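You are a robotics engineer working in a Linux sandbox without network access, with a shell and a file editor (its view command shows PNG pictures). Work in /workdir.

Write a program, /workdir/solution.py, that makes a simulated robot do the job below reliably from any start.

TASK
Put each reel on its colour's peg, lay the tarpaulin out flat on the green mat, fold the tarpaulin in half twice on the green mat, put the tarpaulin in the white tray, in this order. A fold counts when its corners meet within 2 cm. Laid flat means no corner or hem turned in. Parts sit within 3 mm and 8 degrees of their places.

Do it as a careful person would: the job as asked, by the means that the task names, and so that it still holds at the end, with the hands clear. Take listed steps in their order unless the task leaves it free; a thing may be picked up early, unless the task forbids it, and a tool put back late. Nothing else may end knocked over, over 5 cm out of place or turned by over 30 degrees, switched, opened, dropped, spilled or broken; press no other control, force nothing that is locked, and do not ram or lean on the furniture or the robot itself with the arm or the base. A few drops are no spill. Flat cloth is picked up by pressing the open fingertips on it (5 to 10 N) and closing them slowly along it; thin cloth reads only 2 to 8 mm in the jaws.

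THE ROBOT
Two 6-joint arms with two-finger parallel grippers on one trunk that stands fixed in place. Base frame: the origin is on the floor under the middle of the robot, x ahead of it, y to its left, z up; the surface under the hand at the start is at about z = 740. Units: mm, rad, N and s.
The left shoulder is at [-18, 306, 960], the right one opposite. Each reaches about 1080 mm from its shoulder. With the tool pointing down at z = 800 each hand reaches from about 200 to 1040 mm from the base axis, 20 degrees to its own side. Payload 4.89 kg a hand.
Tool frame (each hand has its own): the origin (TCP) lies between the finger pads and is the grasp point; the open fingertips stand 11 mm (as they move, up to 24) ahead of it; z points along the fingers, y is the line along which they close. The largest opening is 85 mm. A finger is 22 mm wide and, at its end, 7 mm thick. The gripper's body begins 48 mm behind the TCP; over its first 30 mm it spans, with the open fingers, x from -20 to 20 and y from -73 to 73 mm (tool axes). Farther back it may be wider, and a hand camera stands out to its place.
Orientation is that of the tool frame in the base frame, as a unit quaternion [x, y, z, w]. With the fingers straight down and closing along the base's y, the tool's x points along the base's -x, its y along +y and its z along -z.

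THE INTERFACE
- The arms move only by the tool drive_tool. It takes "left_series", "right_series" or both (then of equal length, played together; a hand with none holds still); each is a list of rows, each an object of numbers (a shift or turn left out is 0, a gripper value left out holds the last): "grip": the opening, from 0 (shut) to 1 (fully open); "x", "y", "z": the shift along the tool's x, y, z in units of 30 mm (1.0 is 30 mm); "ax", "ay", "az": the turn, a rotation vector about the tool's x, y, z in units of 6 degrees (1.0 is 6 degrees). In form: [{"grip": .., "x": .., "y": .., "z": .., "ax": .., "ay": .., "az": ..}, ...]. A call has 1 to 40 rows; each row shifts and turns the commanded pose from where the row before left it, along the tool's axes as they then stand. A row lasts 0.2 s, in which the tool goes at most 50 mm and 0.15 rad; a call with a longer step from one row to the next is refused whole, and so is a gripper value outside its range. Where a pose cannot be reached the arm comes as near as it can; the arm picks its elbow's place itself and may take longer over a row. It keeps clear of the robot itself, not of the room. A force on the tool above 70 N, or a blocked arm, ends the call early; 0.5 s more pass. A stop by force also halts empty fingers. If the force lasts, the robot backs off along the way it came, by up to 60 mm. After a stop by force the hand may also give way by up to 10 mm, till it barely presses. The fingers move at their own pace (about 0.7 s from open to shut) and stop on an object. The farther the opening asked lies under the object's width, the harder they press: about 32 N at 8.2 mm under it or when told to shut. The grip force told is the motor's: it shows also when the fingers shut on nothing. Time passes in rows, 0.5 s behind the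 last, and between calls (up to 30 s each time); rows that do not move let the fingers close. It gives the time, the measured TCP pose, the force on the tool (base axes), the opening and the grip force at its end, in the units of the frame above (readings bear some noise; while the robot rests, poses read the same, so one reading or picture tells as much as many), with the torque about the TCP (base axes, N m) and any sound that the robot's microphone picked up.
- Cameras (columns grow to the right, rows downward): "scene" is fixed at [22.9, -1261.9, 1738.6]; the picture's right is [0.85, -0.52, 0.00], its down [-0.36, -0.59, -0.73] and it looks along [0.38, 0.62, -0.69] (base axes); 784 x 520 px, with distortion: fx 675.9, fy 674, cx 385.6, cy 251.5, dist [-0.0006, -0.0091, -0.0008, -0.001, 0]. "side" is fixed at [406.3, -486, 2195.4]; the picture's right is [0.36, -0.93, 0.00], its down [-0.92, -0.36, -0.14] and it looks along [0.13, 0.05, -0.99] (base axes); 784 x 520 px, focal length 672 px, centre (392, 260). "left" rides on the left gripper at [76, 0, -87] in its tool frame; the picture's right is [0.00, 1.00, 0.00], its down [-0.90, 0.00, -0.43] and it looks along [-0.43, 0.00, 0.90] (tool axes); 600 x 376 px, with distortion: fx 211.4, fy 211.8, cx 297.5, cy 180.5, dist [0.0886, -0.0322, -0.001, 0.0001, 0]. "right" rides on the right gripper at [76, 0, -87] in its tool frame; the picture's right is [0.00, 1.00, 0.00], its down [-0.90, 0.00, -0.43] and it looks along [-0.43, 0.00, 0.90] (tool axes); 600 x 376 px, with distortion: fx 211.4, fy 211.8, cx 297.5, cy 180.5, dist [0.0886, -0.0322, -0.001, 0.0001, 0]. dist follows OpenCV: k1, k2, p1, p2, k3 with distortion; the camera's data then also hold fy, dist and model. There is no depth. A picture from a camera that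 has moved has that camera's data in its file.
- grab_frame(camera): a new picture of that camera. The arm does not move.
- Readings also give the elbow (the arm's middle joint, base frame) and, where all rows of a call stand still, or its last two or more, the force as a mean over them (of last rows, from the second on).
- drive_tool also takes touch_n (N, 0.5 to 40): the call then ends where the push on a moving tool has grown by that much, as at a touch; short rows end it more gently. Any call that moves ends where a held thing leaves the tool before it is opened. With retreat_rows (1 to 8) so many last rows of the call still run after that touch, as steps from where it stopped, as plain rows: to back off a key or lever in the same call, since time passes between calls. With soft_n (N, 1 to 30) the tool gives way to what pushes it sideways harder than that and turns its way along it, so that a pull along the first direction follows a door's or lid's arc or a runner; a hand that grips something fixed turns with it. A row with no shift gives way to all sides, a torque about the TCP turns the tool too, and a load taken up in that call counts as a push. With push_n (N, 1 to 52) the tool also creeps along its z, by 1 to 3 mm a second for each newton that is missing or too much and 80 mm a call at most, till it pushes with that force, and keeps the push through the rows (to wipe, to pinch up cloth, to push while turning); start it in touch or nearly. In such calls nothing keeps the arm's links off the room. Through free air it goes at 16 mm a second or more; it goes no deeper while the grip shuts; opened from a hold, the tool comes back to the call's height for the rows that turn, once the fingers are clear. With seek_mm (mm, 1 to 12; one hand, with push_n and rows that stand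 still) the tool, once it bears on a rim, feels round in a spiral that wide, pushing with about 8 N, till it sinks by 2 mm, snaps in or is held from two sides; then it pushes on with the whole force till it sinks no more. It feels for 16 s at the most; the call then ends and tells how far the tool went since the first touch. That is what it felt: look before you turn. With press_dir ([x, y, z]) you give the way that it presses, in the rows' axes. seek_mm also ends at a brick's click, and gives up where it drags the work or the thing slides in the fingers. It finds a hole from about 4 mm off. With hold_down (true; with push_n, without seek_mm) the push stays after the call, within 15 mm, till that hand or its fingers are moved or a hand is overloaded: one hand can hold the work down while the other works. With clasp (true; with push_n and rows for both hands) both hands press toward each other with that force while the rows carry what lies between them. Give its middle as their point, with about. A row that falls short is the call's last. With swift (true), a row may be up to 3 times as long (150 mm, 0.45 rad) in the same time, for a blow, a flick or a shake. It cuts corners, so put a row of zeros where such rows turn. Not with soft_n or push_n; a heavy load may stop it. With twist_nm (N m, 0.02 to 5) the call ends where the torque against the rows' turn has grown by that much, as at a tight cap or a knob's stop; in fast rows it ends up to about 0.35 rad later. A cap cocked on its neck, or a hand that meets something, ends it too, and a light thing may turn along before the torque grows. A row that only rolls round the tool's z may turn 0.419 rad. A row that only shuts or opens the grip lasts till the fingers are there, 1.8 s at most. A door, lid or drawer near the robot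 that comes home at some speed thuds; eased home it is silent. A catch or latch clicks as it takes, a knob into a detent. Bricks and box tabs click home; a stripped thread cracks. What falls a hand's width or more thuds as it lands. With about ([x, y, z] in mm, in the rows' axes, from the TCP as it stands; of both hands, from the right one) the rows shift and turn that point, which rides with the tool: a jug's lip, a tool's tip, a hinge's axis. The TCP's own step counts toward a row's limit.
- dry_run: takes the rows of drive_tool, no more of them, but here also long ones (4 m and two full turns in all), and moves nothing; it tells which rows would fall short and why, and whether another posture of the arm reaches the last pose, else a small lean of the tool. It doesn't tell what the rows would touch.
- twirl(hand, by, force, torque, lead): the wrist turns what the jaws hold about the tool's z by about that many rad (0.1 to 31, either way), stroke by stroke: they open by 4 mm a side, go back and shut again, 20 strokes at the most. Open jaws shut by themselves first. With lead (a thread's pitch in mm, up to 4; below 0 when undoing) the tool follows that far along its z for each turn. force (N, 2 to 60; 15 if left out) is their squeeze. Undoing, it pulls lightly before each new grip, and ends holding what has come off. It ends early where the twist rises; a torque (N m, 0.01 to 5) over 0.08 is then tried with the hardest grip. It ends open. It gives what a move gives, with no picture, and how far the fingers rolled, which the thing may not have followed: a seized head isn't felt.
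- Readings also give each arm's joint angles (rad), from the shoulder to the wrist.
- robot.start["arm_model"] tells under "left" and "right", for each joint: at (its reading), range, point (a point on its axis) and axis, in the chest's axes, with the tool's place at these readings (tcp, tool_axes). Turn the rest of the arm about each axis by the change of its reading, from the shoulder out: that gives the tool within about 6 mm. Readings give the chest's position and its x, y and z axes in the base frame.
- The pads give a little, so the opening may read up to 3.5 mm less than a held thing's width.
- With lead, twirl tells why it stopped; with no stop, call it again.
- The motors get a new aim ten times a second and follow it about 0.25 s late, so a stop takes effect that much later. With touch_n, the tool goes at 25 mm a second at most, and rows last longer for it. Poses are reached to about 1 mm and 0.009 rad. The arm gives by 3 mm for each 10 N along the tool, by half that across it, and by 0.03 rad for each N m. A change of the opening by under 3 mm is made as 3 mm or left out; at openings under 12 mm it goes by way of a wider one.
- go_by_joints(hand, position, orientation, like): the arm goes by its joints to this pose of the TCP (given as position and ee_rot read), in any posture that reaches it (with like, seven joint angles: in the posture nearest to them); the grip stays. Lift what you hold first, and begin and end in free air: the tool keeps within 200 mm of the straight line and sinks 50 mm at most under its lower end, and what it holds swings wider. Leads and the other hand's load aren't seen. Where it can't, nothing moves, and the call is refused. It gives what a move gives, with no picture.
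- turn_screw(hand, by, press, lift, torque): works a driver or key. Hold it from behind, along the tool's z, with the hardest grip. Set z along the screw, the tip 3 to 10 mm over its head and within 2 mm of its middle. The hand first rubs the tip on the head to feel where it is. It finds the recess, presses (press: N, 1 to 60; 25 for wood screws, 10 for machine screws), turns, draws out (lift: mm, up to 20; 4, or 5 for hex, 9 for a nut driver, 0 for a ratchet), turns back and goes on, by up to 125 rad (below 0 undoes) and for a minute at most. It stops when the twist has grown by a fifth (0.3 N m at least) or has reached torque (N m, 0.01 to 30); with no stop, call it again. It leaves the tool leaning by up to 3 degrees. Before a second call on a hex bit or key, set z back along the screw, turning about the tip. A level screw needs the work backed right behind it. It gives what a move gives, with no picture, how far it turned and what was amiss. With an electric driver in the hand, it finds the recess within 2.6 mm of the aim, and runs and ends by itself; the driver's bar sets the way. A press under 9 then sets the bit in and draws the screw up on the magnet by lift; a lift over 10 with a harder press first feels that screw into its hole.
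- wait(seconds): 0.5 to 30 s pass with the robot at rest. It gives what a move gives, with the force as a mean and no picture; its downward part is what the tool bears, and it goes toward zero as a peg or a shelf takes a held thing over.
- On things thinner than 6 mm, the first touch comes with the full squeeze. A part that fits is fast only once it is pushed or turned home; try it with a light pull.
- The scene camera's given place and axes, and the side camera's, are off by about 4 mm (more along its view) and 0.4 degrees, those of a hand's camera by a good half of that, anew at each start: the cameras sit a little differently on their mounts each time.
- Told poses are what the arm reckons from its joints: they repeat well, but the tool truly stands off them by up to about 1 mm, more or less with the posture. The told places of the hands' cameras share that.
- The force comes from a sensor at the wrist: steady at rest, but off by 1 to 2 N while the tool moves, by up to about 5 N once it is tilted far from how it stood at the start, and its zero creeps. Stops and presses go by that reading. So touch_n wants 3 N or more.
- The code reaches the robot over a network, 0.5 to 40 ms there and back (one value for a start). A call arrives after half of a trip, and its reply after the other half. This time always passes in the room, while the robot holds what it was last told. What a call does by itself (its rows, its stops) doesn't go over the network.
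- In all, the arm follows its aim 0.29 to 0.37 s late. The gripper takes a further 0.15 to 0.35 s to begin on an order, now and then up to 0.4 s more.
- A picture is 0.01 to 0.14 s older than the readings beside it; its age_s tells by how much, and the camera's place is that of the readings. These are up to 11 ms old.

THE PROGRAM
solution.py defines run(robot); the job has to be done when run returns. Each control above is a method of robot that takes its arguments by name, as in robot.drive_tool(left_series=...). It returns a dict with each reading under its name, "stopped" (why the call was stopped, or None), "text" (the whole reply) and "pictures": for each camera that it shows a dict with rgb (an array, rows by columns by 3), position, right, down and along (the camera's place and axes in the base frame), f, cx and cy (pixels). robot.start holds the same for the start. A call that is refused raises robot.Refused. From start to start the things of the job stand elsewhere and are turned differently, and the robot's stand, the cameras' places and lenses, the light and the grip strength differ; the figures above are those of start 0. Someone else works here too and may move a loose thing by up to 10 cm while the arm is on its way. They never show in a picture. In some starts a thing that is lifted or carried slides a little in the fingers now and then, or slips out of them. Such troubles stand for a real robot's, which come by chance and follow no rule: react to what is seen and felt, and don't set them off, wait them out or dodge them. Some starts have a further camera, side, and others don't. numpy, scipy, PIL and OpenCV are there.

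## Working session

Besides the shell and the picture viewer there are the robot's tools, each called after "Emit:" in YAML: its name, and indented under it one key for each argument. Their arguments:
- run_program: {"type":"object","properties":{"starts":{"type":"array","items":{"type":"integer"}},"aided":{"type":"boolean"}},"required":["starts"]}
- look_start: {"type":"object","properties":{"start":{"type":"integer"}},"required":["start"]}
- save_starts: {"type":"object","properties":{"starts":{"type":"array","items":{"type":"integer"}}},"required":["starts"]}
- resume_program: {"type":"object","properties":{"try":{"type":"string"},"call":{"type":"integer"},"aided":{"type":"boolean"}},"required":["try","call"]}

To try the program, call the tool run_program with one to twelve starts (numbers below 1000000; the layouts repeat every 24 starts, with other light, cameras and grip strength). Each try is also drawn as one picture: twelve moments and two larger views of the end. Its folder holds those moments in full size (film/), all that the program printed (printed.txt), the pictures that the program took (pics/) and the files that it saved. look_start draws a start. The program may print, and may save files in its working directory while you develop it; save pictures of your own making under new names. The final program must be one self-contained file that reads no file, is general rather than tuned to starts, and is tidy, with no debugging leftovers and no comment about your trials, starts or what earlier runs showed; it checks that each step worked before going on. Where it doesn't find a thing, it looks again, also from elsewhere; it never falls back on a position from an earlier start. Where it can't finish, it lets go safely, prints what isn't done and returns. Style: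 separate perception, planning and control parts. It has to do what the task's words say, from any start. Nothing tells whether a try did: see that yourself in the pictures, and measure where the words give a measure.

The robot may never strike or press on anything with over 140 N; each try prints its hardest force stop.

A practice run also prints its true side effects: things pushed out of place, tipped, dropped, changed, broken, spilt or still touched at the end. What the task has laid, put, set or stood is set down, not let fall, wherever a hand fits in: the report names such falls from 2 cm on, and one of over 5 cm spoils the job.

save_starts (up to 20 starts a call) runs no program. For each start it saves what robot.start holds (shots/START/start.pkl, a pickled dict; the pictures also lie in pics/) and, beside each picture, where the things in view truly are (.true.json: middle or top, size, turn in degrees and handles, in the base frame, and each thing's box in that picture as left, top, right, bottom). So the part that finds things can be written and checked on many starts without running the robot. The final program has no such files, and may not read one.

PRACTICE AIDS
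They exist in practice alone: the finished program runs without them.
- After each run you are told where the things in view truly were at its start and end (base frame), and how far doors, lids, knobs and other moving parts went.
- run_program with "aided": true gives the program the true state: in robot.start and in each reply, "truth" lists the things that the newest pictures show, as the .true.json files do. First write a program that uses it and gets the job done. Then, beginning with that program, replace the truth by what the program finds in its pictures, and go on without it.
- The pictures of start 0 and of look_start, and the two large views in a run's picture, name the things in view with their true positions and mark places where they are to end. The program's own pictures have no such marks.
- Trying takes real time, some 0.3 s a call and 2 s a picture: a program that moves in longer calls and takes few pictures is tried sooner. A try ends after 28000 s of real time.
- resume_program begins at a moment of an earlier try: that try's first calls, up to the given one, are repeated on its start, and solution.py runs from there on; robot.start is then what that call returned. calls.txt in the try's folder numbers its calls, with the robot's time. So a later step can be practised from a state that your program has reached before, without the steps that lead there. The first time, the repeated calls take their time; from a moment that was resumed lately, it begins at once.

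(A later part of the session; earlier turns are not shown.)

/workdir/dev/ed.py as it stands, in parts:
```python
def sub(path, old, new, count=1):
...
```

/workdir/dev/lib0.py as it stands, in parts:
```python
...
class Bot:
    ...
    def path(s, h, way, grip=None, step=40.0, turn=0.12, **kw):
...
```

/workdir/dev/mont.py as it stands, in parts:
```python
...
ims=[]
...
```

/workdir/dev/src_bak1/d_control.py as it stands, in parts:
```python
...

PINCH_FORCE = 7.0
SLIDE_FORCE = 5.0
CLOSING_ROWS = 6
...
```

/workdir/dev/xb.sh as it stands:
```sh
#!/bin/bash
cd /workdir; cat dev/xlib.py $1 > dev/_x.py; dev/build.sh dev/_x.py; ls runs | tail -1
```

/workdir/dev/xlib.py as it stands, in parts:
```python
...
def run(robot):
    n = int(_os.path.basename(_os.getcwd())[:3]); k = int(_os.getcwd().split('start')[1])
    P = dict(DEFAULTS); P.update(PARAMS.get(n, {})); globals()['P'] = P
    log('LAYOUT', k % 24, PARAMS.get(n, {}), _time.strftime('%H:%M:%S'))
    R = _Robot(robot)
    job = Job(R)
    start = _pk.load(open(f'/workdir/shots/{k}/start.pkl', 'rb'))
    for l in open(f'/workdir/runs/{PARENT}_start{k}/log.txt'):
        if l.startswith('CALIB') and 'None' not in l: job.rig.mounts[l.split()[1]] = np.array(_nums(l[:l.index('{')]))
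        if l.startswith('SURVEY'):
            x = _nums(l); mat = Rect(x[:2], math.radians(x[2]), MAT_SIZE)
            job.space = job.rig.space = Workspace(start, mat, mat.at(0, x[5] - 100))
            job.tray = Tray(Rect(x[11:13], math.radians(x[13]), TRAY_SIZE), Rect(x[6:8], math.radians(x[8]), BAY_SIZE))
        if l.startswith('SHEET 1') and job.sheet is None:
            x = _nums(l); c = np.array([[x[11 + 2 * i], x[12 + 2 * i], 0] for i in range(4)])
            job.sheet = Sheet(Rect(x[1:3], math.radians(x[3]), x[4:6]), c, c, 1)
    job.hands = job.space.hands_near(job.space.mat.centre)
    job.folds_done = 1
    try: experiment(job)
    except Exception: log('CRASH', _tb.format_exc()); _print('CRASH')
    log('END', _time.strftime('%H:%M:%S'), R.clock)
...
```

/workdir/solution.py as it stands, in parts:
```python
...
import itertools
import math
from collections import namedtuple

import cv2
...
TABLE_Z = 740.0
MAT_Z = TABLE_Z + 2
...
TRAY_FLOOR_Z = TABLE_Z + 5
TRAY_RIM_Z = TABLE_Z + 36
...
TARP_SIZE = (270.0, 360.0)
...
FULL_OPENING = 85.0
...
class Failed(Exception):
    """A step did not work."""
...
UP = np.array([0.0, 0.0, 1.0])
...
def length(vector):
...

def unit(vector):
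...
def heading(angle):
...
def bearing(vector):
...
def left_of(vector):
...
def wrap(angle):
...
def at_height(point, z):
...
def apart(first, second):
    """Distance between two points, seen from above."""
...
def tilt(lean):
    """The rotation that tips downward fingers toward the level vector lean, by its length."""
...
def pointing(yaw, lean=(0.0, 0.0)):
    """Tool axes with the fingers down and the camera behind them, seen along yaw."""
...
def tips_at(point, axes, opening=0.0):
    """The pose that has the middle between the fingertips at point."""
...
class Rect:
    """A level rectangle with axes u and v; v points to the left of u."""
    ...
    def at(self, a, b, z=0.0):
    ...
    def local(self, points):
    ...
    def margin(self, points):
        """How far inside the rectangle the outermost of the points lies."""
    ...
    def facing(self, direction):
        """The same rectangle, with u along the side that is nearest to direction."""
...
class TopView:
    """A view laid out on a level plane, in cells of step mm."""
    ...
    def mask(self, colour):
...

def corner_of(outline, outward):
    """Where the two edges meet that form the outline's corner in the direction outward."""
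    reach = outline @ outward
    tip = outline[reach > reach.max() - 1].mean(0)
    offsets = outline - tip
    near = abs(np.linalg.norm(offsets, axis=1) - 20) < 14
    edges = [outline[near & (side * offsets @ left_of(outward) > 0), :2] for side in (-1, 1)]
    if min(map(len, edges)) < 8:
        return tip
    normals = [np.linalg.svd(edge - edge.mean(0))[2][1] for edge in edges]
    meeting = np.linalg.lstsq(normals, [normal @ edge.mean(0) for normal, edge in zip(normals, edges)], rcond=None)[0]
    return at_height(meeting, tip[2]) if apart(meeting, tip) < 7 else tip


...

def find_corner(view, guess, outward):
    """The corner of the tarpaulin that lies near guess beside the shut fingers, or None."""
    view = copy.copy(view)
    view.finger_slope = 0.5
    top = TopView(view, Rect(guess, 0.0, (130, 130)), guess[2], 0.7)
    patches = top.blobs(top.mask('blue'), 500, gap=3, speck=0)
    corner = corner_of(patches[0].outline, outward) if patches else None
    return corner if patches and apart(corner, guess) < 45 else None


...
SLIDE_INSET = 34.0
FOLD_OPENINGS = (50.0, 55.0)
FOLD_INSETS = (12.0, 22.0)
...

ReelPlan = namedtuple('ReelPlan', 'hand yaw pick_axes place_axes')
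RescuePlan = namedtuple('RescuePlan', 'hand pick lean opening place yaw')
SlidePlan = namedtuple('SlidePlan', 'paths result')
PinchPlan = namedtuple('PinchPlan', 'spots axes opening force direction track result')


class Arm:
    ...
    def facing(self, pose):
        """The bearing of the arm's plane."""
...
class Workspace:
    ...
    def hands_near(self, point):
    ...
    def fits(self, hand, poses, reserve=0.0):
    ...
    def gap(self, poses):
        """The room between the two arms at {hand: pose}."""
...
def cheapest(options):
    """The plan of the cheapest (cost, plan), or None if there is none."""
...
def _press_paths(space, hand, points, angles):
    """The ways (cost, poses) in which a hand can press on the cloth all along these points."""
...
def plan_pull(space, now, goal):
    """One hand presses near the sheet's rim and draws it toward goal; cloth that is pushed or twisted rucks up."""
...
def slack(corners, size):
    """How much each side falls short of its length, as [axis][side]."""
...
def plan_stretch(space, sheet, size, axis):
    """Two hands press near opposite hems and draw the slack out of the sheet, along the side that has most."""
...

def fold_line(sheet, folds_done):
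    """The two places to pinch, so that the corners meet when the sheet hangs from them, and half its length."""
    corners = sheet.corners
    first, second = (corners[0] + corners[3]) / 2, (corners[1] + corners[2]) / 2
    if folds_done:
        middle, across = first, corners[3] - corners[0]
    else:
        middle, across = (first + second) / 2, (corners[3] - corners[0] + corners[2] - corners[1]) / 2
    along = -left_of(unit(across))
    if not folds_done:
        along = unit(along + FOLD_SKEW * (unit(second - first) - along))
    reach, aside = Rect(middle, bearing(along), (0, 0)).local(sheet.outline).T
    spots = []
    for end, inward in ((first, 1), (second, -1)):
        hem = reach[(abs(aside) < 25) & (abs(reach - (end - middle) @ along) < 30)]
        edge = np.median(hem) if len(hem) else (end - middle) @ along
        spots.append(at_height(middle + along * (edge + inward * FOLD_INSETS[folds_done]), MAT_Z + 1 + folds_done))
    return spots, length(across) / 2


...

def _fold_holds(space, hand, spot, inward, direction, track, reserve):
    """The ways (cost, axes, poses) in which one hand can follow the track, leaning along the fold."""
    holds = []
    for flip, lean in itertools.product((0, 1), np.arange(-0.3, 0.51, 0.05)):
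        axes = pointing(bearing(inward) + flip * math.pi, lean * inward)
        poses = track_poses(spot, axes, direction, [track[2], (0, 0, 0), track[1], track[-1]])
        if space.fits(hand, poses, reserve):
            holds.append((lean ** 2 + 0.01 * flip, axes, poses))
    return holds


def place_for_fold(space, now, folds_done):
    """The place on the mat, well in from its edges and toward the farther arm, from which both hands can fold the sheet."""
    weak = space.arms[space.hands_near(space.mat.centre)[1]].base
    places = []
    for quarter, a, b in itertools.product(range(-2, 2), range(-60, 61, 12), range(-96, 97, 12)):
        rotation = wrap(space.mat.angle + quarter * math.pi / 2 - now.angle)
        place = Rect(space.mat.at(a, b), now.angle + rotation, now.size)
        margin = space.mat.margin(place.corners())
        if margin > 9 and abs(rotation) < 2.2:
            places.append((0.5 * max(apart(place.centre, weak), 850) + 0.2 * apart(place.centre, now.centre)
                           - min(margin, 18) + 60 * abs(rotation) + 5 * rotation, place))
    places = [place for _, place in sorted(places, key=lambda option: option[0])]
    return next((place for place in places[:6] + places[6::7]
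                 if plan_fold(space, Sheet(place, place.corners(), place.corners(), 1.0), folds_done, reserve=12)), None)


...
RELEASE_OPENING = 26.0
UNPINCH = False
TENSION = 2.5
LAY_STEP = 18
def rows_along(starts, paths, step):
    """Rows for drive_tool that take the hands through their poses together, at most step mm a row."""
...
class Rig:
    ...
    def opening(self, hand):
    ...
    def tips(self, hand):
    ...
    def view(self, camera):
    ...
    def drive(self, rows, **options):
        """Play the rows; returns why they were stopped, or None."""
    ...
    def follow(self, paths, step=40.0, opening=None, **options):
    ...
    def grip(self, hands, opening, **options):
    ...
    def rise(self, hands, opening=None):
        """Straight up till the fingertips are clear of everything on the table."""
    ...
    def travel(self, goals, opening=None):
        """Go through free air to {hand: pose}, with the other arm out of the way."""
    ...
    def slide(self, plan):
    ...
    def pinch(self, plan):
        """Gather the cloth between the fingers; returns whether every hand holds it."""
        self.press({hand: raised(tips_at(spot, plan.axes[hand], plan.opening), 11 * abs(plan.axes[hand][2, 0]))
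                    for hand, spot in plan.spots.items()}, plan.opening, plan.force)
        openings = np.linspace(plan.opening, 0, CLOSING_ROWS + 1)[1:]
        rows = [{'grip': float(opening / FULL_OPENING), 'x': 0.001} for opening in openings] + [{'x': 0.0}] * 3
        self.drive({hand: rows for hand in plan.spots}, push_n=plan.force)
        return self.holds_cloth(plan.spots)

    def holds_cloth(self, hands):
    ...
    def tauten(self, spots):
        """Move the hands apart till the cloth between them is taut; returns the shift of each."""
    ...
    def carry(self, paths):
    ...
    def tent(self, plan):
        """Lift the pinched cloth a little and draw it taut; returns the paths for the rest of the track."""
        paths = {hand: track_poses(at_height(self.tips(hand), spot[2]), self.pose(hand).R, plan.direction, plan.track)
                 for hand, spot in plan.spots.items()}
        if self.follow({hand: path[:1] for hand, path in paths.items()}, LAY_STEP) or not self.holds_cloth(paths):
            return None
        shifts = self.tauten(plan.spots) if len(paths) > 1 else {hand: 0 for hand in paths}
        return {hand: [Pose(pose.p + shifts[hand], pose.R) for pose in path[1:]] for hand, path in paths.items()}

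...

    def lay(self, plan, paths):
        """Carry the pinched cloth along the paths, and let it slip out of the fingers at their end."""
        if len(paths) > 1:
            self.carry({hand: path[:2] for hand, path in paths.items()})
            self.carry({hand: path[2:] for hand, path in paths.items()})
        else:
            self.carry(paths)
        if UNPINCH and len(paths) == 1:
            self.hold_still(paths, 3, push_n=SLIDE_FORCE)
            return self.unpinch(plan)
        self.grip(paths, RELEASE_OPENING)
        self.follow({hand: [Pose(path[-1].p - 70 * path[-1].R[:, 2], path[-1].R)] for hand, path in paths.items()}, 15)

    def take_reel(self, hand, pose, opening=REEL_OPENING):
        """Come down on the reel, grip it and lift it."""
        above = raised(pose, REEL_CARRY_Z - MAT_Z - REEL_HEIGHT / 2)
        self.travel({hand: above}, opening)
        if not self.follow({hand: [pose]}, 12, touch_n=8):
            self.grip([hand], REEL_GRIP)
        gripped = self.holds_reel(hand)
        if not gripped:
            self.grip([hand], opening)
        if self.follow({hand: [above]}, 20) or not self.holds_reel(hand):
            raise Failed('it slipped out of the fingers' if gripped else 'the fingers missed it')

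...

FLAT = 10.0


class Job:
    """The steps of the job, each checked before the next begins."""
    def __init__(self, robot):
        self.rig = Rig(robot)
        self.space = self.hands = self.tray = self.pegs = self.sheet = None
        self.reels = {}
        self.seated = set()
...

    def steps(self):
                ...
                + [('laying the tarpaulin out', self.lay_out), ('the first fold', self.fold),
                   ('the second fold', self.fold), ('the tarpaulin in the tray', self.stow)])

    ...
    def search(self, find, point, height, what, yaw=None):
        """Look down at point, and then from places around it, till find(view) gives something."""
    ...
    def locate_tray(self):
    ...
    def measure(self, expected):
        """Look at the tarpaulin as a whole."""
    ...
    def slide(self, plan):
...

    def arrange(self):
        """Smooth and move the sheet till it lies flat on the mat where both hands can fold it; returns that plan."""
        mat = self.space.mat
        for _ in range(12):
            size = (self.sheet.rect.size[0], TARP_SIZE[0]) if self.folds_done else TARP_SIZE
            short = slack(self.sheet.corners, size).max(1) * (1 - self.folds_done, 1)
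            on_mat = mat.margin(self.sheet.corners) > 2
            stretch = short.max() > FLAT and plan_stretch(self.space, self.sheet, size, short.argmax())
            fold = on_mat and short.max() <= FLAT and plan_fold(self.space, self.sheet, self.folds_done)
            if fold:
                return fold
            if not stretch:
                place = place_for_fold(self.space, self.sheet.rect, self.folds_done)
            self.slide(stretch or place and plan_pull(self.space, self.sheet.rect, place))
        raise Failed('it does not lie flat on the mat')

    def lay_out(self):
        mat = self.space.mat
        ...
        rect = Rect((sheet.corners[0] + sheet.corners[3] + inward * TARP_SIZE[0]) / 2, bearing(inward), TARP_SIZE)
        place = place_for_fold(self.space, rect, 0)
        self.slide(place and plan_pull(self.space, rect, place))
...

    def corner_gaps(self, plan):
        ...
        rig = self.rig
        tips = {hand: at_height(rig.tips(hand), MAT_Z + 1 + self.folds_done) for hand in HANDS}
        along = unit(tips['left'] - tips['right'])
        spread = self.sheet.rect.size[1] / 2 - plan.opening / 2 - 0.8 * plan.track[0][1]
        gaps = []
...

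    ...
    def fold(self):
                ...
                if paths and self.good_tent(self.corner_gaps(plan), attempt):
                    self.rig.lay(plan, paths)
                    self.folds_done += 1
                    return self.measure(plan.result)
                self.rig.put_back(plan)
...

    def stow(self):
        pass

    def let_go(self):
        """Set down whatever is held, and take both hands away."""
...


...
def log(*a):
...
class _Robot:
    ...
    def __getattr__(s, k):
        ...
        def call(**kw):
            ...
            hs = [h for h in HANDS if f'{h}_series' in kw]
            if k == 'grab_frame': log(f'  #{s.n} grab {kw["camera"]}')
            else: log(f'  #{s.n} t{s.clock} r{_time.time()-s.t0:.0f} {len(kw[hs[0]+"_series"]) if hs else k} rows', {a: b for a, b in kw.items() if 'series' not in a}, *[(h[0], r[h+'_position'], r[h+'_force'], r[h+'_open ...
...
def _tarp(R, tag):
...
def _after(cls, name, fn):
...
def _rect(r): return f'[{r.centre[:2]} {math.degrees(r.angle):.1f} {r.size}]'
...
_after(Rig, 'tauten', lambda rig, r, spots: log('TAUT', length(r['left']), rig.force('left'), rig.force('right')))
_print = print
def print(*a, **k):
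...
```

```bash
cd /workdir; cp -r dev/src dev/src_ctx5; cat dev/ed.py; cat dev/build.sh; cat > dev/e1.py <<'EOF'
exec(open('dev/ed.py').read())
import re
def rd(p): return open(p).read()
def wr(p,s): open(p,'w').write(s)
# ---------------- planning
s=rd(C)
a=s.index('FOLD_OPENINGS ='); b=s.index('ReelPlan =')
s=s[:a]+'''FOLD_OPENING = 42.0
FOLD_INSET = 12.0
FOLD_SKEW = 0.3
TENT_HEIGHT = 50.0
LAY_LEAN = 0.5
LAY_HEIGHT = 7.0
OVERHANG = 24.0
HEM_INSET = 20.0
SCOOP_LEAN = 0.7
SCOOP_OPENING = 75.0
SCOOP_DEPTH = 40.0
SCOOP_GAP = 5.0
HEM_LEAN = 0.4
HEM_HEIGHT = 12.0

'''+s[b:]
s=s.replace("""PinchPlan = namedtuple('PinchPlan', 'spots axes opening force direction track result')
""","""PinchPlan = namedtuple('PinchPlan', 'spots axes direction track result')
Station = namedtuple('Station', 'point angle lean opening', defaults=[0.0])
Hold = namedtuple('Hold', 'span slants')
""")
a=s.index('def fold_line(')
s=s[:a]+'''def fold_line(sheet):
    """The two places to pinch, so that the corners meet when the sheet hangs from them, and half its length."""
    corners = sheet.corners
    first, second = (corners[0] + corners[3]) / 2, (corners[1] + corners[2]) / 2
    middle, across = (first + second) / 2, (corners[3] - corners[0] + corners[2] - corners[1]) / 2
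    along = -left_of(unit(across))
    along = unit(along + FOLD_SKEW * (unit(second - first) - along))
    reach, aside = Rect(middle, bearing(along), (0, 0)).local(sheet.outline).T
    spots = []
    for end, inward in ((first, 1), (second, -1)):
        hem = reach[(abs(aside) < 25) & (abs(reach - (end - middle) @ along) < 30)]
        edge = np.median(hem) if len(hem) else (end - middle) @ along
        spots.append(at_height(middle + along * (edge + inward * FOLD_INSET), MAT_Z + 1))
    return spots, length(across) / 2


def hang_and_lay(hang, end):
    """The track that lifts a sheet till it hangs, and draws it flat with a shallow touchdown."""
    landing = [(0, hang + 16, 0), (18, hang + 2, 0), (62, hang - 16, 0), (98, hang - 40, 0),
               (58 + hang, LAY_HEIGHT, LAY_LEAN)]
    start = end - landing[-1][0]
    return [(0, TENT_HEIGHT, 0), (0, hang + 20, 0)] + [(start + way, height, lean) for way, height, lean in landing]


def plan_fold(space, sheet, reserve=0.0):
    """Two hands pinch the ends of the fold, lift the sheet and lay its halves down together."""
    spots, half = fold_line(sheet)
    along = unit(spots[1] - spots[0])
    middle = (spots[0] + spots[1]) / 2
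    weak = space.arms[space.hands_near(middle)[1]]
    directions = sorted((left_of(along), -left_of(along)), key=lambda way: way @ (middle - weak.base))
    left_first = apart(spots[0], weak.base) < apart(spots[1], weak.base)
    spots = dict(zip(HANDS, spots if left_first == (weak.side > 0) else spots[::-1]))
    plans = []
    for direction, share in itertools.product(directions, (0.65, 0.8, 0.9, 1.0, 1.1)):
        track = hang_and_lay(half - FOLD_OPENING / 2, share * half - FOLD_OPENING / 2)
        result = Rect(middle + (share - 0.5) * half * direction, bearing(direction),
                      (half, apart(*spots.values()) + 2 * FOLD_INSET))
        if space.mat.margin(result.corners()) < reserve / 2:
            continue
        options = {hand: _fold_holds(space, hand, spot, unit(middle - spot), direction, track, reserve)
                   for hand, spot in spots.items()}
        for left, right in sorted(itertools.product(*options.values()), key=lambda pair: pair[0][0] + pair[1][0]):
            if all(space.gap(dict(zip(HANDS, poses))) > 12 + reserve / 2 for poses in zip(left[2], right[2])):
                axes = dict(zip(HANDS, (left[1], right[1])))
                plans.append((left[0] + right[0] + 0.01 * share, PinchPlan(spots, axes, direction, track, result)))
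                break
    return cheapest(plans)


'''+s[s.index('def _fold_holds('):]
s=s.replace('def place_for_fold(space, now, folds_done):','def place_for_fold(space, now):').replace("1.0), folds_done, reserve=12)","1.0), reserve=12)")
s=s.rstrip('\n')+'''


def plan_shift(space, stages, lead):
    """One hand presses on a folded sheet, lead mm from its middle along u, and moves it through the rectangles."""
    steps = stages[:1]
    for now, goal in zip(stages, stages[1:]):
        count = math.ceil(max(abs(goal.angle - now.angle) / 0.3, apart(now.centre, goal.centre) / 60))
        steps += [Rect(now.centre + share * (goal.centre - now.centre), now.angle + share * (goal.angle - now.angle),
                       now.size) for share in np.linspace(0, 1, count + 1)[1:]]
    points, angles = [step.at(lead, 0) for step in steps], [step.angle for step in steps]
    return cheapest([(cost + 0.001 * apart(points[0], space.arms[hand].base), SlidePlan({hand: poses}, steps[-1]))
                     for hand in HANDS for cost, poses in _press_paths(space, hand, points, angles)[:1]])


def near_hem(sheet):
    """The frame that has its origin in the middle of the sheet's first hem, with u pointing into the sheet."""
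    right, left = sheet.corners[[0, 3]]
    return Rect((right + left) / 2, bearing(-left_of(left - right)), (0, apart(right, left)))


def over_the_edge(sheet, edge, side):
    """Where the sheet lies when its first hem juts out over the table's edge, with its middle at side."""
    hem = near_hem(sheet)
    placed = Rect(edge.at(-OVERHANG, side), edge.angle, hem.size)
    return Rect(placed.at(*hem.local(sheet.rect.centre)), sheet.rect.angle + wrap(edge.angle - hem.angle), sheet.rect.size)


def hem_pose(hand, hold, station):
    """A hand's pose at a station, whose point lies midway between the two hands' lower fingertips."""
    way = heading(station.angle)
    inward = left_of(way) * (-1 if hand == 'left' else 1)
    axes = tilt(station.lean * way) @ pointing(bearing(inward), hold.slants[hand] * inward)
    jaws = math.cos(station.lean) * way + math.sin(station.lean) * UP
    return tips_at(station.point - hold.span / 2 * inward + station.opening / 2 * jaws, axes, station.opening)


def hem_paths(hold, stations):
    return {hand: [hem_pose(hand, hold, station) for station in stations] for hand in HANDS}


def scoop(grasp):
    """Stations that bring the open lower fingers under the jutting hem and lift it, up to the station grasp."""
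    return [Station(grasp.point + way * heading(grasp.angle) + height * UP, grasp.angle, grasp.lean, SCOOP_OPENING)
            for way, height in ((-45, 60), (-42, -SCOOP_DEPTH), (-2, -SCOOP_DEPTH), (-1, -14), (0, -4))]


def plan_holds(space, span, stations):
    """The ways in which both hands can pass the stations, the most upright first."""
    slants = {hand: [slant for slant in np.arange(-0.5, 0.61, 0.1)
                     if space.fits(hand, hem_paths(Hold(span, dict.fromkeys(HANDS, slant)), stations)[hand])]
              for hand in HANDS}
    for pair in sorted(itertools.product(*slants.values()), key=lambda pair: math.hypot(*pair)):
        hold = Hold(span, dict(zip(HANDS, pair)))
        if all(space.gap(dict(zip(HANDS, poses))) > 12 for poses in zip(*hem_paths(hold, stations).values())):
            yield hold


def fold_over(start, end, peak):
    """Stations that take a hem up to the height peak, which sets the crease, and down to the station end."""
    shape = [(0.04, 25, start.lean), (0.21, peak - 20, start.lean / 3), (0.29, peak, 0),
             (0.45, peak - 8, end.lean / 3), (0.69, peak - 40, end.lean / 1.5)]
    return [Station(at_height(start.point + share * (end.point - start.point), MAT_Z + height),
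                    start.angle + share * wrap(end.angle - start.angle), lean) for share, height, lean in shape] + [end]


def into_the_bay(start, bay, hang):
    """Stations that lift a sheet by its hem, carry it over the bay and draw it flat on the bay's floor."""
    end = bay.at(12 - hang / 2, 0, TRAY_FLOOR_Z)
    clear = TRAY_RIM_Z + hang + 25
    lift = [Station(at_height(start.point + way * heading(start.angle), z), start.angle, start.lean)
            for way, z in ((5, TABLE_Z + 30), (60, TABLE_Z + hang), (90, clear))]
    landing = [(95, clear - TRAY_FLOOR_Z, start.lean), (95, hang + 8, start.lean), (70, hang - 10, start.lean),
               (30, hang - 45, start.lean), (0, HEM_HEIGHT + 3, HEM_LEAN)]
    return lift + [Station(end + way * bay.u + height * UP, bay.angle, lean) for way, height, lean in landing]

'''
wr(C,s)
# ---------------- perception
s=rd(B)
s=s.replace('def corner_of(','''def find_table_edge(view, mat, side):
    """The frame on the table's front edge, level with the mat's middle and with u pointing inward; or None."""
    top = TopView(view, Rect(mat.at(-mat.size[0] / 2 - 55, side), mat.angle, (80, 460)), TABLE_Z)
    clear = (top.seen & ~top.mask('blue') & ~top.mask('green')).all(0)
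    steps = np.linalg.norm(gaussian_filter1d(top.rgb, 1.0, axis=0, order=1), axis=-1)
    points = top.points[steps.argmax(0), np.arange(len(clear))][clear]
    if len(points) < 60:
        return None
    depth, along = mat.local(points).T
    fit = least_squares(lambda line: np.append(line[0] + line[1] * (along - side) - depth, 300 * line[1]),
                        [np.median(depth), 0], loss='cauchy')
    if np.mean(abs(fit.fun) < 1.5) < 0.6:
        return None
    return Rect(mat.at(fit.x[0] - fit.x[1] * side, 0), mat.angle - fit.x[1], (0, 0))


def corner_of(''')
s=s.replace('''def find_corner(''','''def sheet_facing(sheet, direction):
    """The same sheet, with its axes and corners renamed so that u is nearest to direction."""
    rect = sheet.rect.facing(direction)
    quarters = round((rect.angle - sheet.rect.angle) / (math.pi / 2))
    return sheet._replace(rect=rect, corners=np.roll(sheet.corners, -quarters, axis=0))


def find_corner(''')
wr(B,s)
# ---------------- control
s=rd(D)
s=s.replace("UNPINCH = False\n","PINCH_FORCE = 7.0\n").replace('plan.opening','FOLD_OPENING').replace('plan.force','PINCH_FORCE')
s=s.replace("shifts = self.tauten(plan.spots) if len(paths) > 1 else {hand: 0 for hand in paths}","shifts = self.tauten(plan.spots)")
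a=s.index('        if len(paths) > 1:\n            self.carry('); b=s.index('        self.grip(paths, RELEASE_OPENING)')
s=s[:a]+'''        self.carry({hand: path[:2] for hand, path in paths.items()})
        self.carry({hand: path[2:] for hand, path in paths.items()})
'''+s[b:]
s=s.replace("def lay(self, plan, paths):","def lay(self, paths):")
s=s.replace('''    def take_reel(''','''    def reaches(self, poses):
        """Whether the hands get to {hand: pose} without meeting the robot's own body."""
        for hand, pose in poses.items():
            rows = rows_along({hand: self.pose(hand)}, {hand: [pose]}, 50)[hand]
            short = re.search(r'short: row ([\\d, ]*\\d)', self.robot.dry_run(**{f'{hand}_series': rows})['text'])
            if short and int(short[1].split()[-1]) == len(rows):
                return False
        return True

    def take_hem(self, hold, grasp):
        """Scoop up the hem that juts out over the table's edge and shut both hands on it; returns whether they hold it."""
        stations = scoop(grasp)
        self.rise(HANDS)
        self.travel({hand: hem_pose(hand, hold, stations[0]) for hand in HANDS}, SCOOP_OPENING)
        for part, step in ((stations[1:3], 15), (stations[3:], 8)):
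            stopped = self.follow(hem_paths(hold, part), step)
            if stopped:
                raise Failed(stopped)
        closing = [Station(grasp.point + (stations[-1].point - grasp.point) * share, grasp.angle, grasp.lean,
                           SCOOP_OPENING * share) for share in np.linspace(1, 0, 11)[1:]]
        rows = rows_along({hand: self.pose(hand) for hand in HANDS}, hem_paths(hold, closing), 20)
        for part in rows.values():
            for row, station in zip(part, closing):
                row['grip'] = station.opening / FULL_OPENING
            part += [{'x': 0.0}] * 2
        self.drive(rows)
        return self.holds_cloth(HANDS)

    def release_hem(self, hold, station):
        """Open the leaning fingers, and brush the hem down with them on the way out."""
        self.grip(HANDS, RELEASE_OPENING + 4)
        away = -math.copysign(1, station.lean) * heading(station.angle)
        self.follow(hem_paths(hold, [station._replace(point=station.point + way * away + height * UP)
                                     for way, height in ((30, 5), (35, 60))]), 12)

    def take_reel(''')
wr(D,s)
sub(A,'import math\n','import math\nimport re\n')
# ---------------- job
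s=rd(E)
s=s.replace("self.space = self.hands = self.tray = self.pegs = self.sheet = None","self.space = self.hands = self.tray = self.pegs = self.tarp = self.sheet = self.edge = self.open_side = None")
s=s.replace("('the second fold', self.fold)","('the second fold', self.fold_again)")
a=s.index('    def arrange(self):'); b=s.index('    def lay_out(self):')
s=s[:a]+'''    def arrange(self):
        """Smooth and move the sheet till it lies flat on the mat where both hands can fold it; returns that plan."""
        mat = self.space.mat
        for _ in range(12):
            short = slack(self.sheet.corners, TARP_SIZE).max(1)
            on_mat = mat.margin(self.sheet.corners) > 2
            stretch = short.max() > FLAT and plan_stretch(self.space, self.sheet, TARP_SIZE, short.argmax())
            fold = on_mat and short.max() <= FLAT and plan_fold(self.space, self.sheet)
            if fold:
                return fold
            place = not stretch and place_for_fold(self.space, self.sheet.rect)
            self.slide(stretch or place and plan_pull(self.space, self.sheet.rect, place))
        raise Failed('it does not lie flat on the mat')

'''+s[b:]
s=s.replace("place_for_fold(self.space, rect, 0)","place_for_fold(self.space, rect)").replace("MAT_Z + 1 + self.folds_done","MAT_Z + 1").replace("plan.opening / 2","FOLD_OPENING / 2").replace("self.rig.lay(plan, paths)","self.rig.lay(paths)")
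s=s.replace("                    self.folds_done += 1\n","                    self.folds_done = 1\n                    self.open_side = -plan.direction\n")
a=s.index('    def stow(self):'); b=s.index('    def let_go(self):')
s=s[:a]+'''    def jut_out(self, turned=False):
        """Slide the folded sheet till its near hem, or when turned its far one, juts out over the table's edge."""
        mat = self.space.mat
        self.sheet = sheet_facing(self.sheet, -mat.u if turned else mat.u)
        room = (mat.size[1] - self.sheet.rect.size[1]) / 2 - 14
        side = np.clip(mat.local(40 * left_of(heading(0)))[1], -room + 20 * turned, room)
        if self.edge is None:
            self.edge = self.search(lambda view: find_table_edge(view, mat, side), mat.at(-mat.size[0] / 2, side), 300,
                                    "the table's edge")
        for _ in range(5):
            depths, along = self.edge.local(self.sheet.corners[[0, 3]]).T
            if np.all(abs(depths + OVERHANG) < 4.5) and abs(along.mean() - side) < 15:
                return
            now, goal = self.sheet.rect, over_the_edge(self.sheet, self.edge, side)
            plans = []
            for angle in (goal.angle, goal.angle - math.copysign(2 * math.pi, goal.angle - now.angle))[:1 + turned]:
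                stages = [now] + turned * [Rect(now.centre + 25 * mat.v, angle, now.size)] + [Rect(goal.centre, angle, now.size)]
                plans.append(plan_shift(self.space, stages, min(0.0, 70 - now.size[0] / 2)))
            self.slide(next(filter(None, plans), None))
            turned = False
        raise Failed("its hem does not come to lie along the table's edge")

    def grasp_station(self):
        side = self.edge.local(near_hem(self.sheet).centre)[1]
        return Station(self.edge.at(-SCOOP_GAP, side, TABLE_Z + 5), self.edge.angle, SCOOP_LEAN)

    def take_hem(self, grasp, onward):
        """Take the jutting hem with both hands, in a way that lets them go on through the stations onward."""
        stations = scoop(grasp)
        span = near_hem(self.sheet).size[1] - 2 * HEM_INSET
        holds = itertools.islice(plan_holds(self.space, span, stations + onward), 12)
        hold = next((hold for hold in holds
                     if self.rig.reaches({hand: hem_pose(hand, hold, stations[1]) for hand in HANDS})), None)
        if hold is None:
            raise Failed("the hands cannot reach the hem at the table's edge")
        if not self.rig.take_hem(hold, grasp):
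            raise Failed('the fingers missed the hem')
        return hold

    def fold_again(self):
        self.jut_out()
        rig, grasp, hem = self.rig, self.grasp_station(), near_hem(self.sheet)
        flap = FLAP - self.edge.local(hem.centre)[0]
        right, left = self.sheet.corners[[1, 2]]
        far = Rect((left + right) / 2, bearing(-left_of(left - right)), (0, 0))
        sign = math.copysign(1, self.open_side @ far.v)
        end = Station(far.at(-flap, sign * (apart(left, right) - hem.size[1]) / 2, MAT_Z + HEM_HEIGHT), far.angle, -HEM_LEAN)
        peak = self.sheet.rect.size[0] / 2 - flap + PEAK
        hold = self.take_hem(grasp, fold_over(grasp, end, peak + 10))
        stations = fold_over(grasp, end, peak)
        rig.carry(hem_paths(hold, stations))
        for attempt in range(3):
            errors = self.hem_errors(hold, end, flap)
            own = errors['left' if sign > 0 else 'right']
            if own is None or length(own) < 4 or attempt == 2:
                break
            end = end._replace(point=end.point + own[0] * far.u + own[1] * far.v)
            peak += 0.8 * own[0]
            stations = fold_over(grasp, end, peak)
            rig.carry(hem_paths(hold, stations[-2:2:-1] + stations[2:]))
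        rig.release_hem(hold, end)
        self.folds_done = 2
        half = self.sheet.rect.size[0] / 2
        self.measure(Rect(end.point + (flap - half / 2) * far.u, far.angle, (half, hem.size[1])))

    def hem_errors(self, hold, station, flap):
        """How far the lower corners lie from where the held ones will fall, in the station's axes; None if unseen."""
        frame, errors = Rect(station.point, station.angle, (0, 0)), {}
        for hand, side in zip(HANDS, (1, -1)):
            landing = at_height(self.rig.tips(hand) + flap * frame.u + side * HEM_INSET * frame.v, MAT_Z + 2)
            corner = find_corner(self.rig.view(hand), landing, unit(frame.u + side * frame.v))
            errors[hand] = None if corner is None else frame.local(corner) - frame.local(landing)
        return errors

    def stow(self):
        self.jut_out(turned=True)
        self.locate_tray()
        rig, grasp = self.rig, self.grasp_station()
        bay = self.tray.bay.facing(self.edge.u)
        stations = into_the_bay(grasp, bay, self.sheet.rect.size[0] - OVERHANG)
        hold = self.take_hem(grasp, stations)
        rig.carry(hem_paths(hold, stations[:4]))
        rig.carry(hem_paths(hold, stations[4:]))
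        rig.release_hem(hold, stations[-1])
        self.measure(Rect(bay.centre, bay.angle, self.sheet.rect.size))

'''+s[b:]
s=s.replace("FLAT = 10.0\n","FLAT = 10.0\nFLAP = 6.0\nPEAK = 3.0\n")
wr(E,s)
s=rd(Z)
s=s.replace("_print = print","""_after(Job, 'hem_errors', lambda j, r, h, st, flap: (log('HEMERR', r, 'flap', round(flap, 1)), _tarp(j.rig.robot, 'down')))
_after(Job, 'take_hem', lambda j, r, g, on: log('HOLD', round(r.span), {k: round(v, 1) for k, v in r.slants.items()}, 'edge', _rect(j.edge), 'open', [j.rig.opening(h) for h in HANDS]))
_print = print""")
s=s.replace("            if k == 'grab_frame'","            if k == 'dry_run': log('  dry', r['text'][:60]); s.n -= 1\n            elif k == 'grab_frame'")
wr(Z,s)
s=rd('dev/xlib.py')
s=s.replace("    job.folds_done = 1\n","    job.folds_done = 1; job.open_side = -job.sheet.rect.u; globals().update(P)\n")
wr('dev/xlib.py',s)
EOF
python3 dev/e1.py; cat > dev/x6.py <<'EOF'
PARENT = '016'
DEFAULTS = {}
PARAMS = {}
def _cs(rig, r, paths):
    if STOW[0]: rig.view('scene'); rig.view('left'); _tarp(rig.robot, 'carry')
STOW = [0]
_after(Rig, 'carry', _cs)
def experiment(job):
    job.fold_again(); STOW[0] = 1
    job.stow()
EOF
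dev/xb.sh dev/x6.py; python3 -m pyflakes solution.py 2>&1 | head
```

```text
def sub(path, old, new, count=1):
    s=open(path).read(); assert old in s, (path, old[:60]); open(path,'w').write(s.replace(old,new,count))
def cut(path, start, end, new):
    s=open(path).read(); i=s.index(start); j=s.index(end,i) if end else len(s); open(path,'w').write(s[:i]+new+s[j:])
A,B,C,D,E,Z=['/workdir/dev/src/'+n for n in ('a_head.py','b_perception.py','c_planning.py','d_control.py','e_job.py','z_harness.py')]
#!/bin/bash
# build.sh [variant file] : dev build ; build.sh final : clean build
cd /workdir
if [ "$1" = final ]; then cat dev/src/[a-e]_*.py > solution.py; else cat dev/src/[a-e]_*.py dev/src/z_harness.py ${1:-dev/v0.py} > solution.py; fi
python3 -c "import ast;ast.parse(open('/workdir/solution.py').read())" && wc -l solution.py; date
1773 solution.py
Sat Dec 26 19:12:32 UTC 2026
022_start4
python3.13: No module named pyflakes
```

Emit:
resume_program:
  try: "016_start4"
  call: 121
  aided: true

```text
start 4: the program ran to its end; ended at 309 s after 61 calls; force stops 0; side effects: none; picture: runs/023_start4/film.png
truly, at the start (base frame, mm): red strap reel middle [800.0, 205.0, 755.0], turned 14.0 degrees; yellow strap reel middle [726.0, 212.0, 755.0], turned -153.0 degrees; green strap reel middle [841.0, 105.0, 755.0], turned 78.0 degrees; black strap reel middle [631.0, 281.0, 755.0], turned 128.0 degrees; tarpaulin middle [714.0, 602.0, 741.0], its own corners [[901.0, 741.0, 738.0], [541.0, 741.0, 739.0], [532.0, 471.0, 744.0], [893.0, 472.0, 743.0]], 100% lying open; green mat top [710.0, 290.0, 742.0], turned -90.0 degrees; white tray top [753.0, -45.0, 745.0], turned -90.0 degrees; white tray middle [715.0, -45.0, 758.0], turned -90.0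 degrees; spare servo middle [632.0, -205.0, 750.0], turned -82.0 degrees; bearing packet middle [740.0, -205.0, 749.0], turned -96.0 degrees; spares box left front ear middle [625.0, -287.0, 741.0], turned to -0.0 degrees (shut 90.0, open 0.0); spares box left side middle [714.0, -287.0, 741.0], turned to -0.0 degrees (shut 90.0, open 0.0); spares box left back ear middle [802.0, -287.0, 741.0], turned to 0.0 degrees (shut 90.0, open 0.0); spares box front wall middle [625.0, -400.0, 741.0], turned to -0.0 degrees (shut 90.0, open 0.0); spares box wall top middle [595.0, -400.0, 741.0], turned to -0.0 degrees (shut 90.0, open 0.0); spares box inner wall middle [566.0, -400.0, 741.0], turned to -0.0 degrees (shut 90.0, open 0.0)
truly, at the end (base frame, mm): red strap reel middle [590.0, 29.0, 758.0], turned 15.0 degrees; yellow strap reel middle [590.0, -20.0, 758.0], turned 162.0 degrees; green strap reel middle [590.0, -69.0, 758.0], turned 74.0 degrees; black strap reel middle [590.0, -118.0, 758.0], turned 126.0 degrees; tarpaulin middle [746.0, -48.0, 751.0], its own corners [[672.0, -131.0, 746.0], [684.0, -130.0, 748.0], [680.0, -132.0, 749.0], [696.0, -133.0, 754.0]], 26% lying open; green mat top [710.0, 290.0, 742.0], turned -90.0 degrees; white tray top [753.0, -45.0, 745.0], turned -90.0 degrees; white tray middle [715.0, -45.0, 758.0], turned -90.0 degrees; bearing packet middle [740.0, -205.0, 749.0], turned -96.0 degrees; spare servo middle [632.0, -205.0, 750.0], turned -82.0 degrees; spares box left back ear middle [802.0, -287.0, 741.0], turned to 0.0 degrees (shut 90.0, open 0.0); spares box left side middle [714.0, -287.0, 741.0], turned to -0.0 degrees (shut 90.0, open 0.0); spares box left lid wing middle [892.0, -297.0, 741.0], turned to 0.0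 degrees (shut 90.0, open 0.0); spares box left front ear middle [625.0, -287.0, 741.0], turned to -0.0 degrees (shut 90.0, open 0.0); spares box inner wall middle [566.0, -400.0, 741.0], turned to -0.0 degrees (shut 90.0, open 0.0); spares box wall top middle [595.0, -400.0, 741.0], turned to -0.0 degrees (shut 90.0, open 0.0)
truly, parts that move: spares box left front ear turns from 90 (shut) to 0 (open) degrees: -0 at the start, -0 to -0 on the way, -0 at the end; spares box left side turns from 90 (shut) to 0 (open) degrees: -0 at the start, -0 to -0 on the way, -0 at the end; spares box left back ear turns from 90 (shut) to 0 (open) degrees: 0 at the start, 0 to 0 on the way, 0 at the end; spares box front wall turns from 90 (shut) to 0 (open) degrees: -0 at the start, -0 to -0 on the way, -0 at the end; spares box wall top turns from 90 (shut) to 0 (open) degrees: -0 at the start, -0 to -0 on the way, -0 at the end; spares box inner wall turns from 90 (shut) to 0 (open) degrees: -0 at the start, -0 to -0 on the way, -0 at the end; spares box left lid wing turns from 90 (shut) to 0 (open) degrees: 0 at the start, 0 to 0 on the way, 0 at the end; spares box back wall turns from 90 (shut) to 0 (open) degrees: -0 at the start, -0 to -0 on the way, -0 at the end
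```

```bash
cd /workdir; grep -v '^  #' runs/023_start4/log.txt | cut -c1-250; grep STOP runs/023_start4/log.txt | cut -c1-300
```

```text
LAYOUT 4 {} 19:12:48
SLIDE {'left': (array([627.8, 179. ]), array([545.6, 193.2]))} [[614.8 195.2] 1.6 [278.3 182.1]]
PRESS 42.0 5.0 {'l': (array([-0.8,  0. , -0.4]), array([ -23., -109.,  -20.]), np.float64(2.2), 2)}
SHEET 1 [[616.9 194.3] 1.4 [274.9 179.2]] exp [[614.8 195.2] 1.6 [278.3 182.1]] [[480, 100], [754, 109], [755, 291], [479, 277]] fill 0.981
TARP f1 [[756, 292, 743], [747, 289, 745], [478, 281, 738], [487, 278, 736]] top 758.0 open 0.52 {'01': [9, 3, -2], '23': [-9, 3, 2]} MAX 9.7
  dry every row is in reach
  dry every row is in reach
HOLD 137 {'left': np.float64(-0.0), 'right': np.float64(0.3)} edge [[499.3 289.1] 0.4 [0. 0.]] open [2.6, 2.3]
HEMERR {'left': array([10.9, -2.1]), 'right': array([-9.1, -0.9])} flap 26.4
TARP down [[765, 290, 743], [756, 287, 745], [737, 290, 769], [732, 289, 760]] top 769.0 open 0.26 {'01': [9, 3, -2], '02': [28, 0, -26], '03': [33, 1, -17], '12': [19, -3, -24], '13': [24, -2, -15], '23': [5, 1, 9]} MAX 38.2
HEMERR {'left': array([0.4, 0.7]), 'right': array([-16.8,   0.4])} flap 26.4
TARP down [[766, 291, 743], [757, 288, 745], [748, 288, 773], [742, 287, 763]] top 773.0 open 0.26 {'01': [9, 3, -2], '02': [18, 3, -30], '03': [24, 4, -20], '12': [9, 0, -28], '13': [15, 1, -18], '23': [6, 1, 10]} MAX 35.1
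SHEET 2 [[706.9 197.1] 5.3 [136.1 186.2]] exp [[696.4 200.8] -0.4 [137.5 176.7]] [[650, 99], [787, 111], [763, 290], [627, 289]] fill 0.955
TARP f2 [[765, 292, 743], [756, 288, 745], [762, 290, 746], [749, 288, 750]] top 763.0 open 0.27 {'01': [9, 4, -2], '02': [3, 2, -3], '03': [16, 4, -7], '12': [-6, -2, -1], '13': [7, 0, -5], '23': [13, 2, -4]} MAX 17.9
SLIDE {'left': (array([706.9, 197.1]), array([543.7, 205.8]))} [[543.7 205.8] 358.2 [136.1 186.2]]
PRESS 42.0 5.0 {'l': (array([-1.4, -0.2,  3.8]), array([-127.,   69.,    1.]), np.float64(3.3), 3)}
SHEET 2 [[547.7 203.2] -3.5 [137.  181.2]] exp [[543.7 205.8] 358.2 [136.1 186.2]] [[476, 123], [614, 102], [618, 290], [483, 298]] fill 0.984
TARP f2 [[474, 120, 733], [484, 123, 738], [477, 121, 739], [491, 121, 747]] top 763.0 open 0.27 {'01': [-10, -3, -5], '02': [-3, -1, -6], '03': [-17, -1, -14], '12': [7, 2, -1], '13': [-7, 2, -9], '23': [-14, 0, -8]} MAX 22.0
SLIDE {'left': (array([547.7, 203.2]), array([544.2, 206.9]))} [[544.2 206.9] -1.0 [137.  181.2]]
PRESS 42.0 5.0 {'l': (array([-1. , -0.2,  2.2]), array([-65., -66., -20.]), np.float64(3.1), 4)}
SHEET 2 [[544.3 206.6] -0.6 [135.9 179.9]] exp [[544.2 206.9] -1.0 [137.  181.2]] [[478, 124], [614, 109], [610, 297], [474, 296]] fill 0.988
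TARP f2 [[476, 121, 728], [483, 124, 737], [477, 121, 738], [490, 122, 746]] top 763.0 open 0.26 {'01': [-7, -3, -9], '02': [-1, 0, -10], '03': [-14, -1, -18], '12': [6, 3, -1], '13': [-7, 2, -9], '23': [-13, -1, -8]} MAX 22.8
  dry every row is in reach
  dry every row is in reach
HOLD 132 {'left': np.float64(-0.0), 'right': np.float64(-0.0)} edge [[499.3 289.1] 0.4 [0. 0.]] open [4.0, 5.0]
TARP carry [[790, -130, 926], [795, -128, 921], [791, -129, 928], [800, -130, 919]] top 929.0 open 0.1 {'01': [-5, -2, 5], '02': [-1, -1, -2], '03': [-10, 0, 7], '12': [4, 1, -7], '13': [-5, 2, 2], '23': [-9, 1, 9]} MAX 12.8
TARP carry [[697, -132, 782], [701, -130, 776], [699, -131, 784], [705, -132, 772]] top 784.0 open 0.23 {'01': [-4, -2, 6], '02': [-2, -1, -2], '03': [-8, 0, 10], '12': [2, 1, -8], '13': [-4, 2, 4], '23': [-6, 1, 12]} MAX 13.5
SHEET 2 [[743.  -48.7] -4.5 [133.7 183.8]] exp [[752.5 -45.2] 0.0 [135.9 179.9]] [[672, -132], [803, -149], [816, 38], [681, 48]] fill 0.974
TARP f2 [[672, -131, 746], [684, -130, 748], [680, -132, 749], [696, -133, 754]] top 766.0 open 0.26 {'01': [-12, -1, -2], '02': [-8, 1, -3], '03': [-24, 2, -8], '12': [4, 2, -1], '13': [-12, 3, -6], '23': [-16, 1, -5]} MAX 25.4
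END 19:18:44 309.2
```

```bash
cd /workdir; ls runs/023_start4/pics/*png | tail -14 | xargs -n1 basename | tr '\n' ' '; dev/mont.py 023 3 500 -10 -9 -7 -4 -2 -1
```

```text
161_left.png 170_left.png 171_right.png 173_left.png 174_right.png 182_left.png 190_left.png 197_left.png 200_left.png 209_scene.png 210_left.png 212_scene.png 213_left.png 218_left.png 
```

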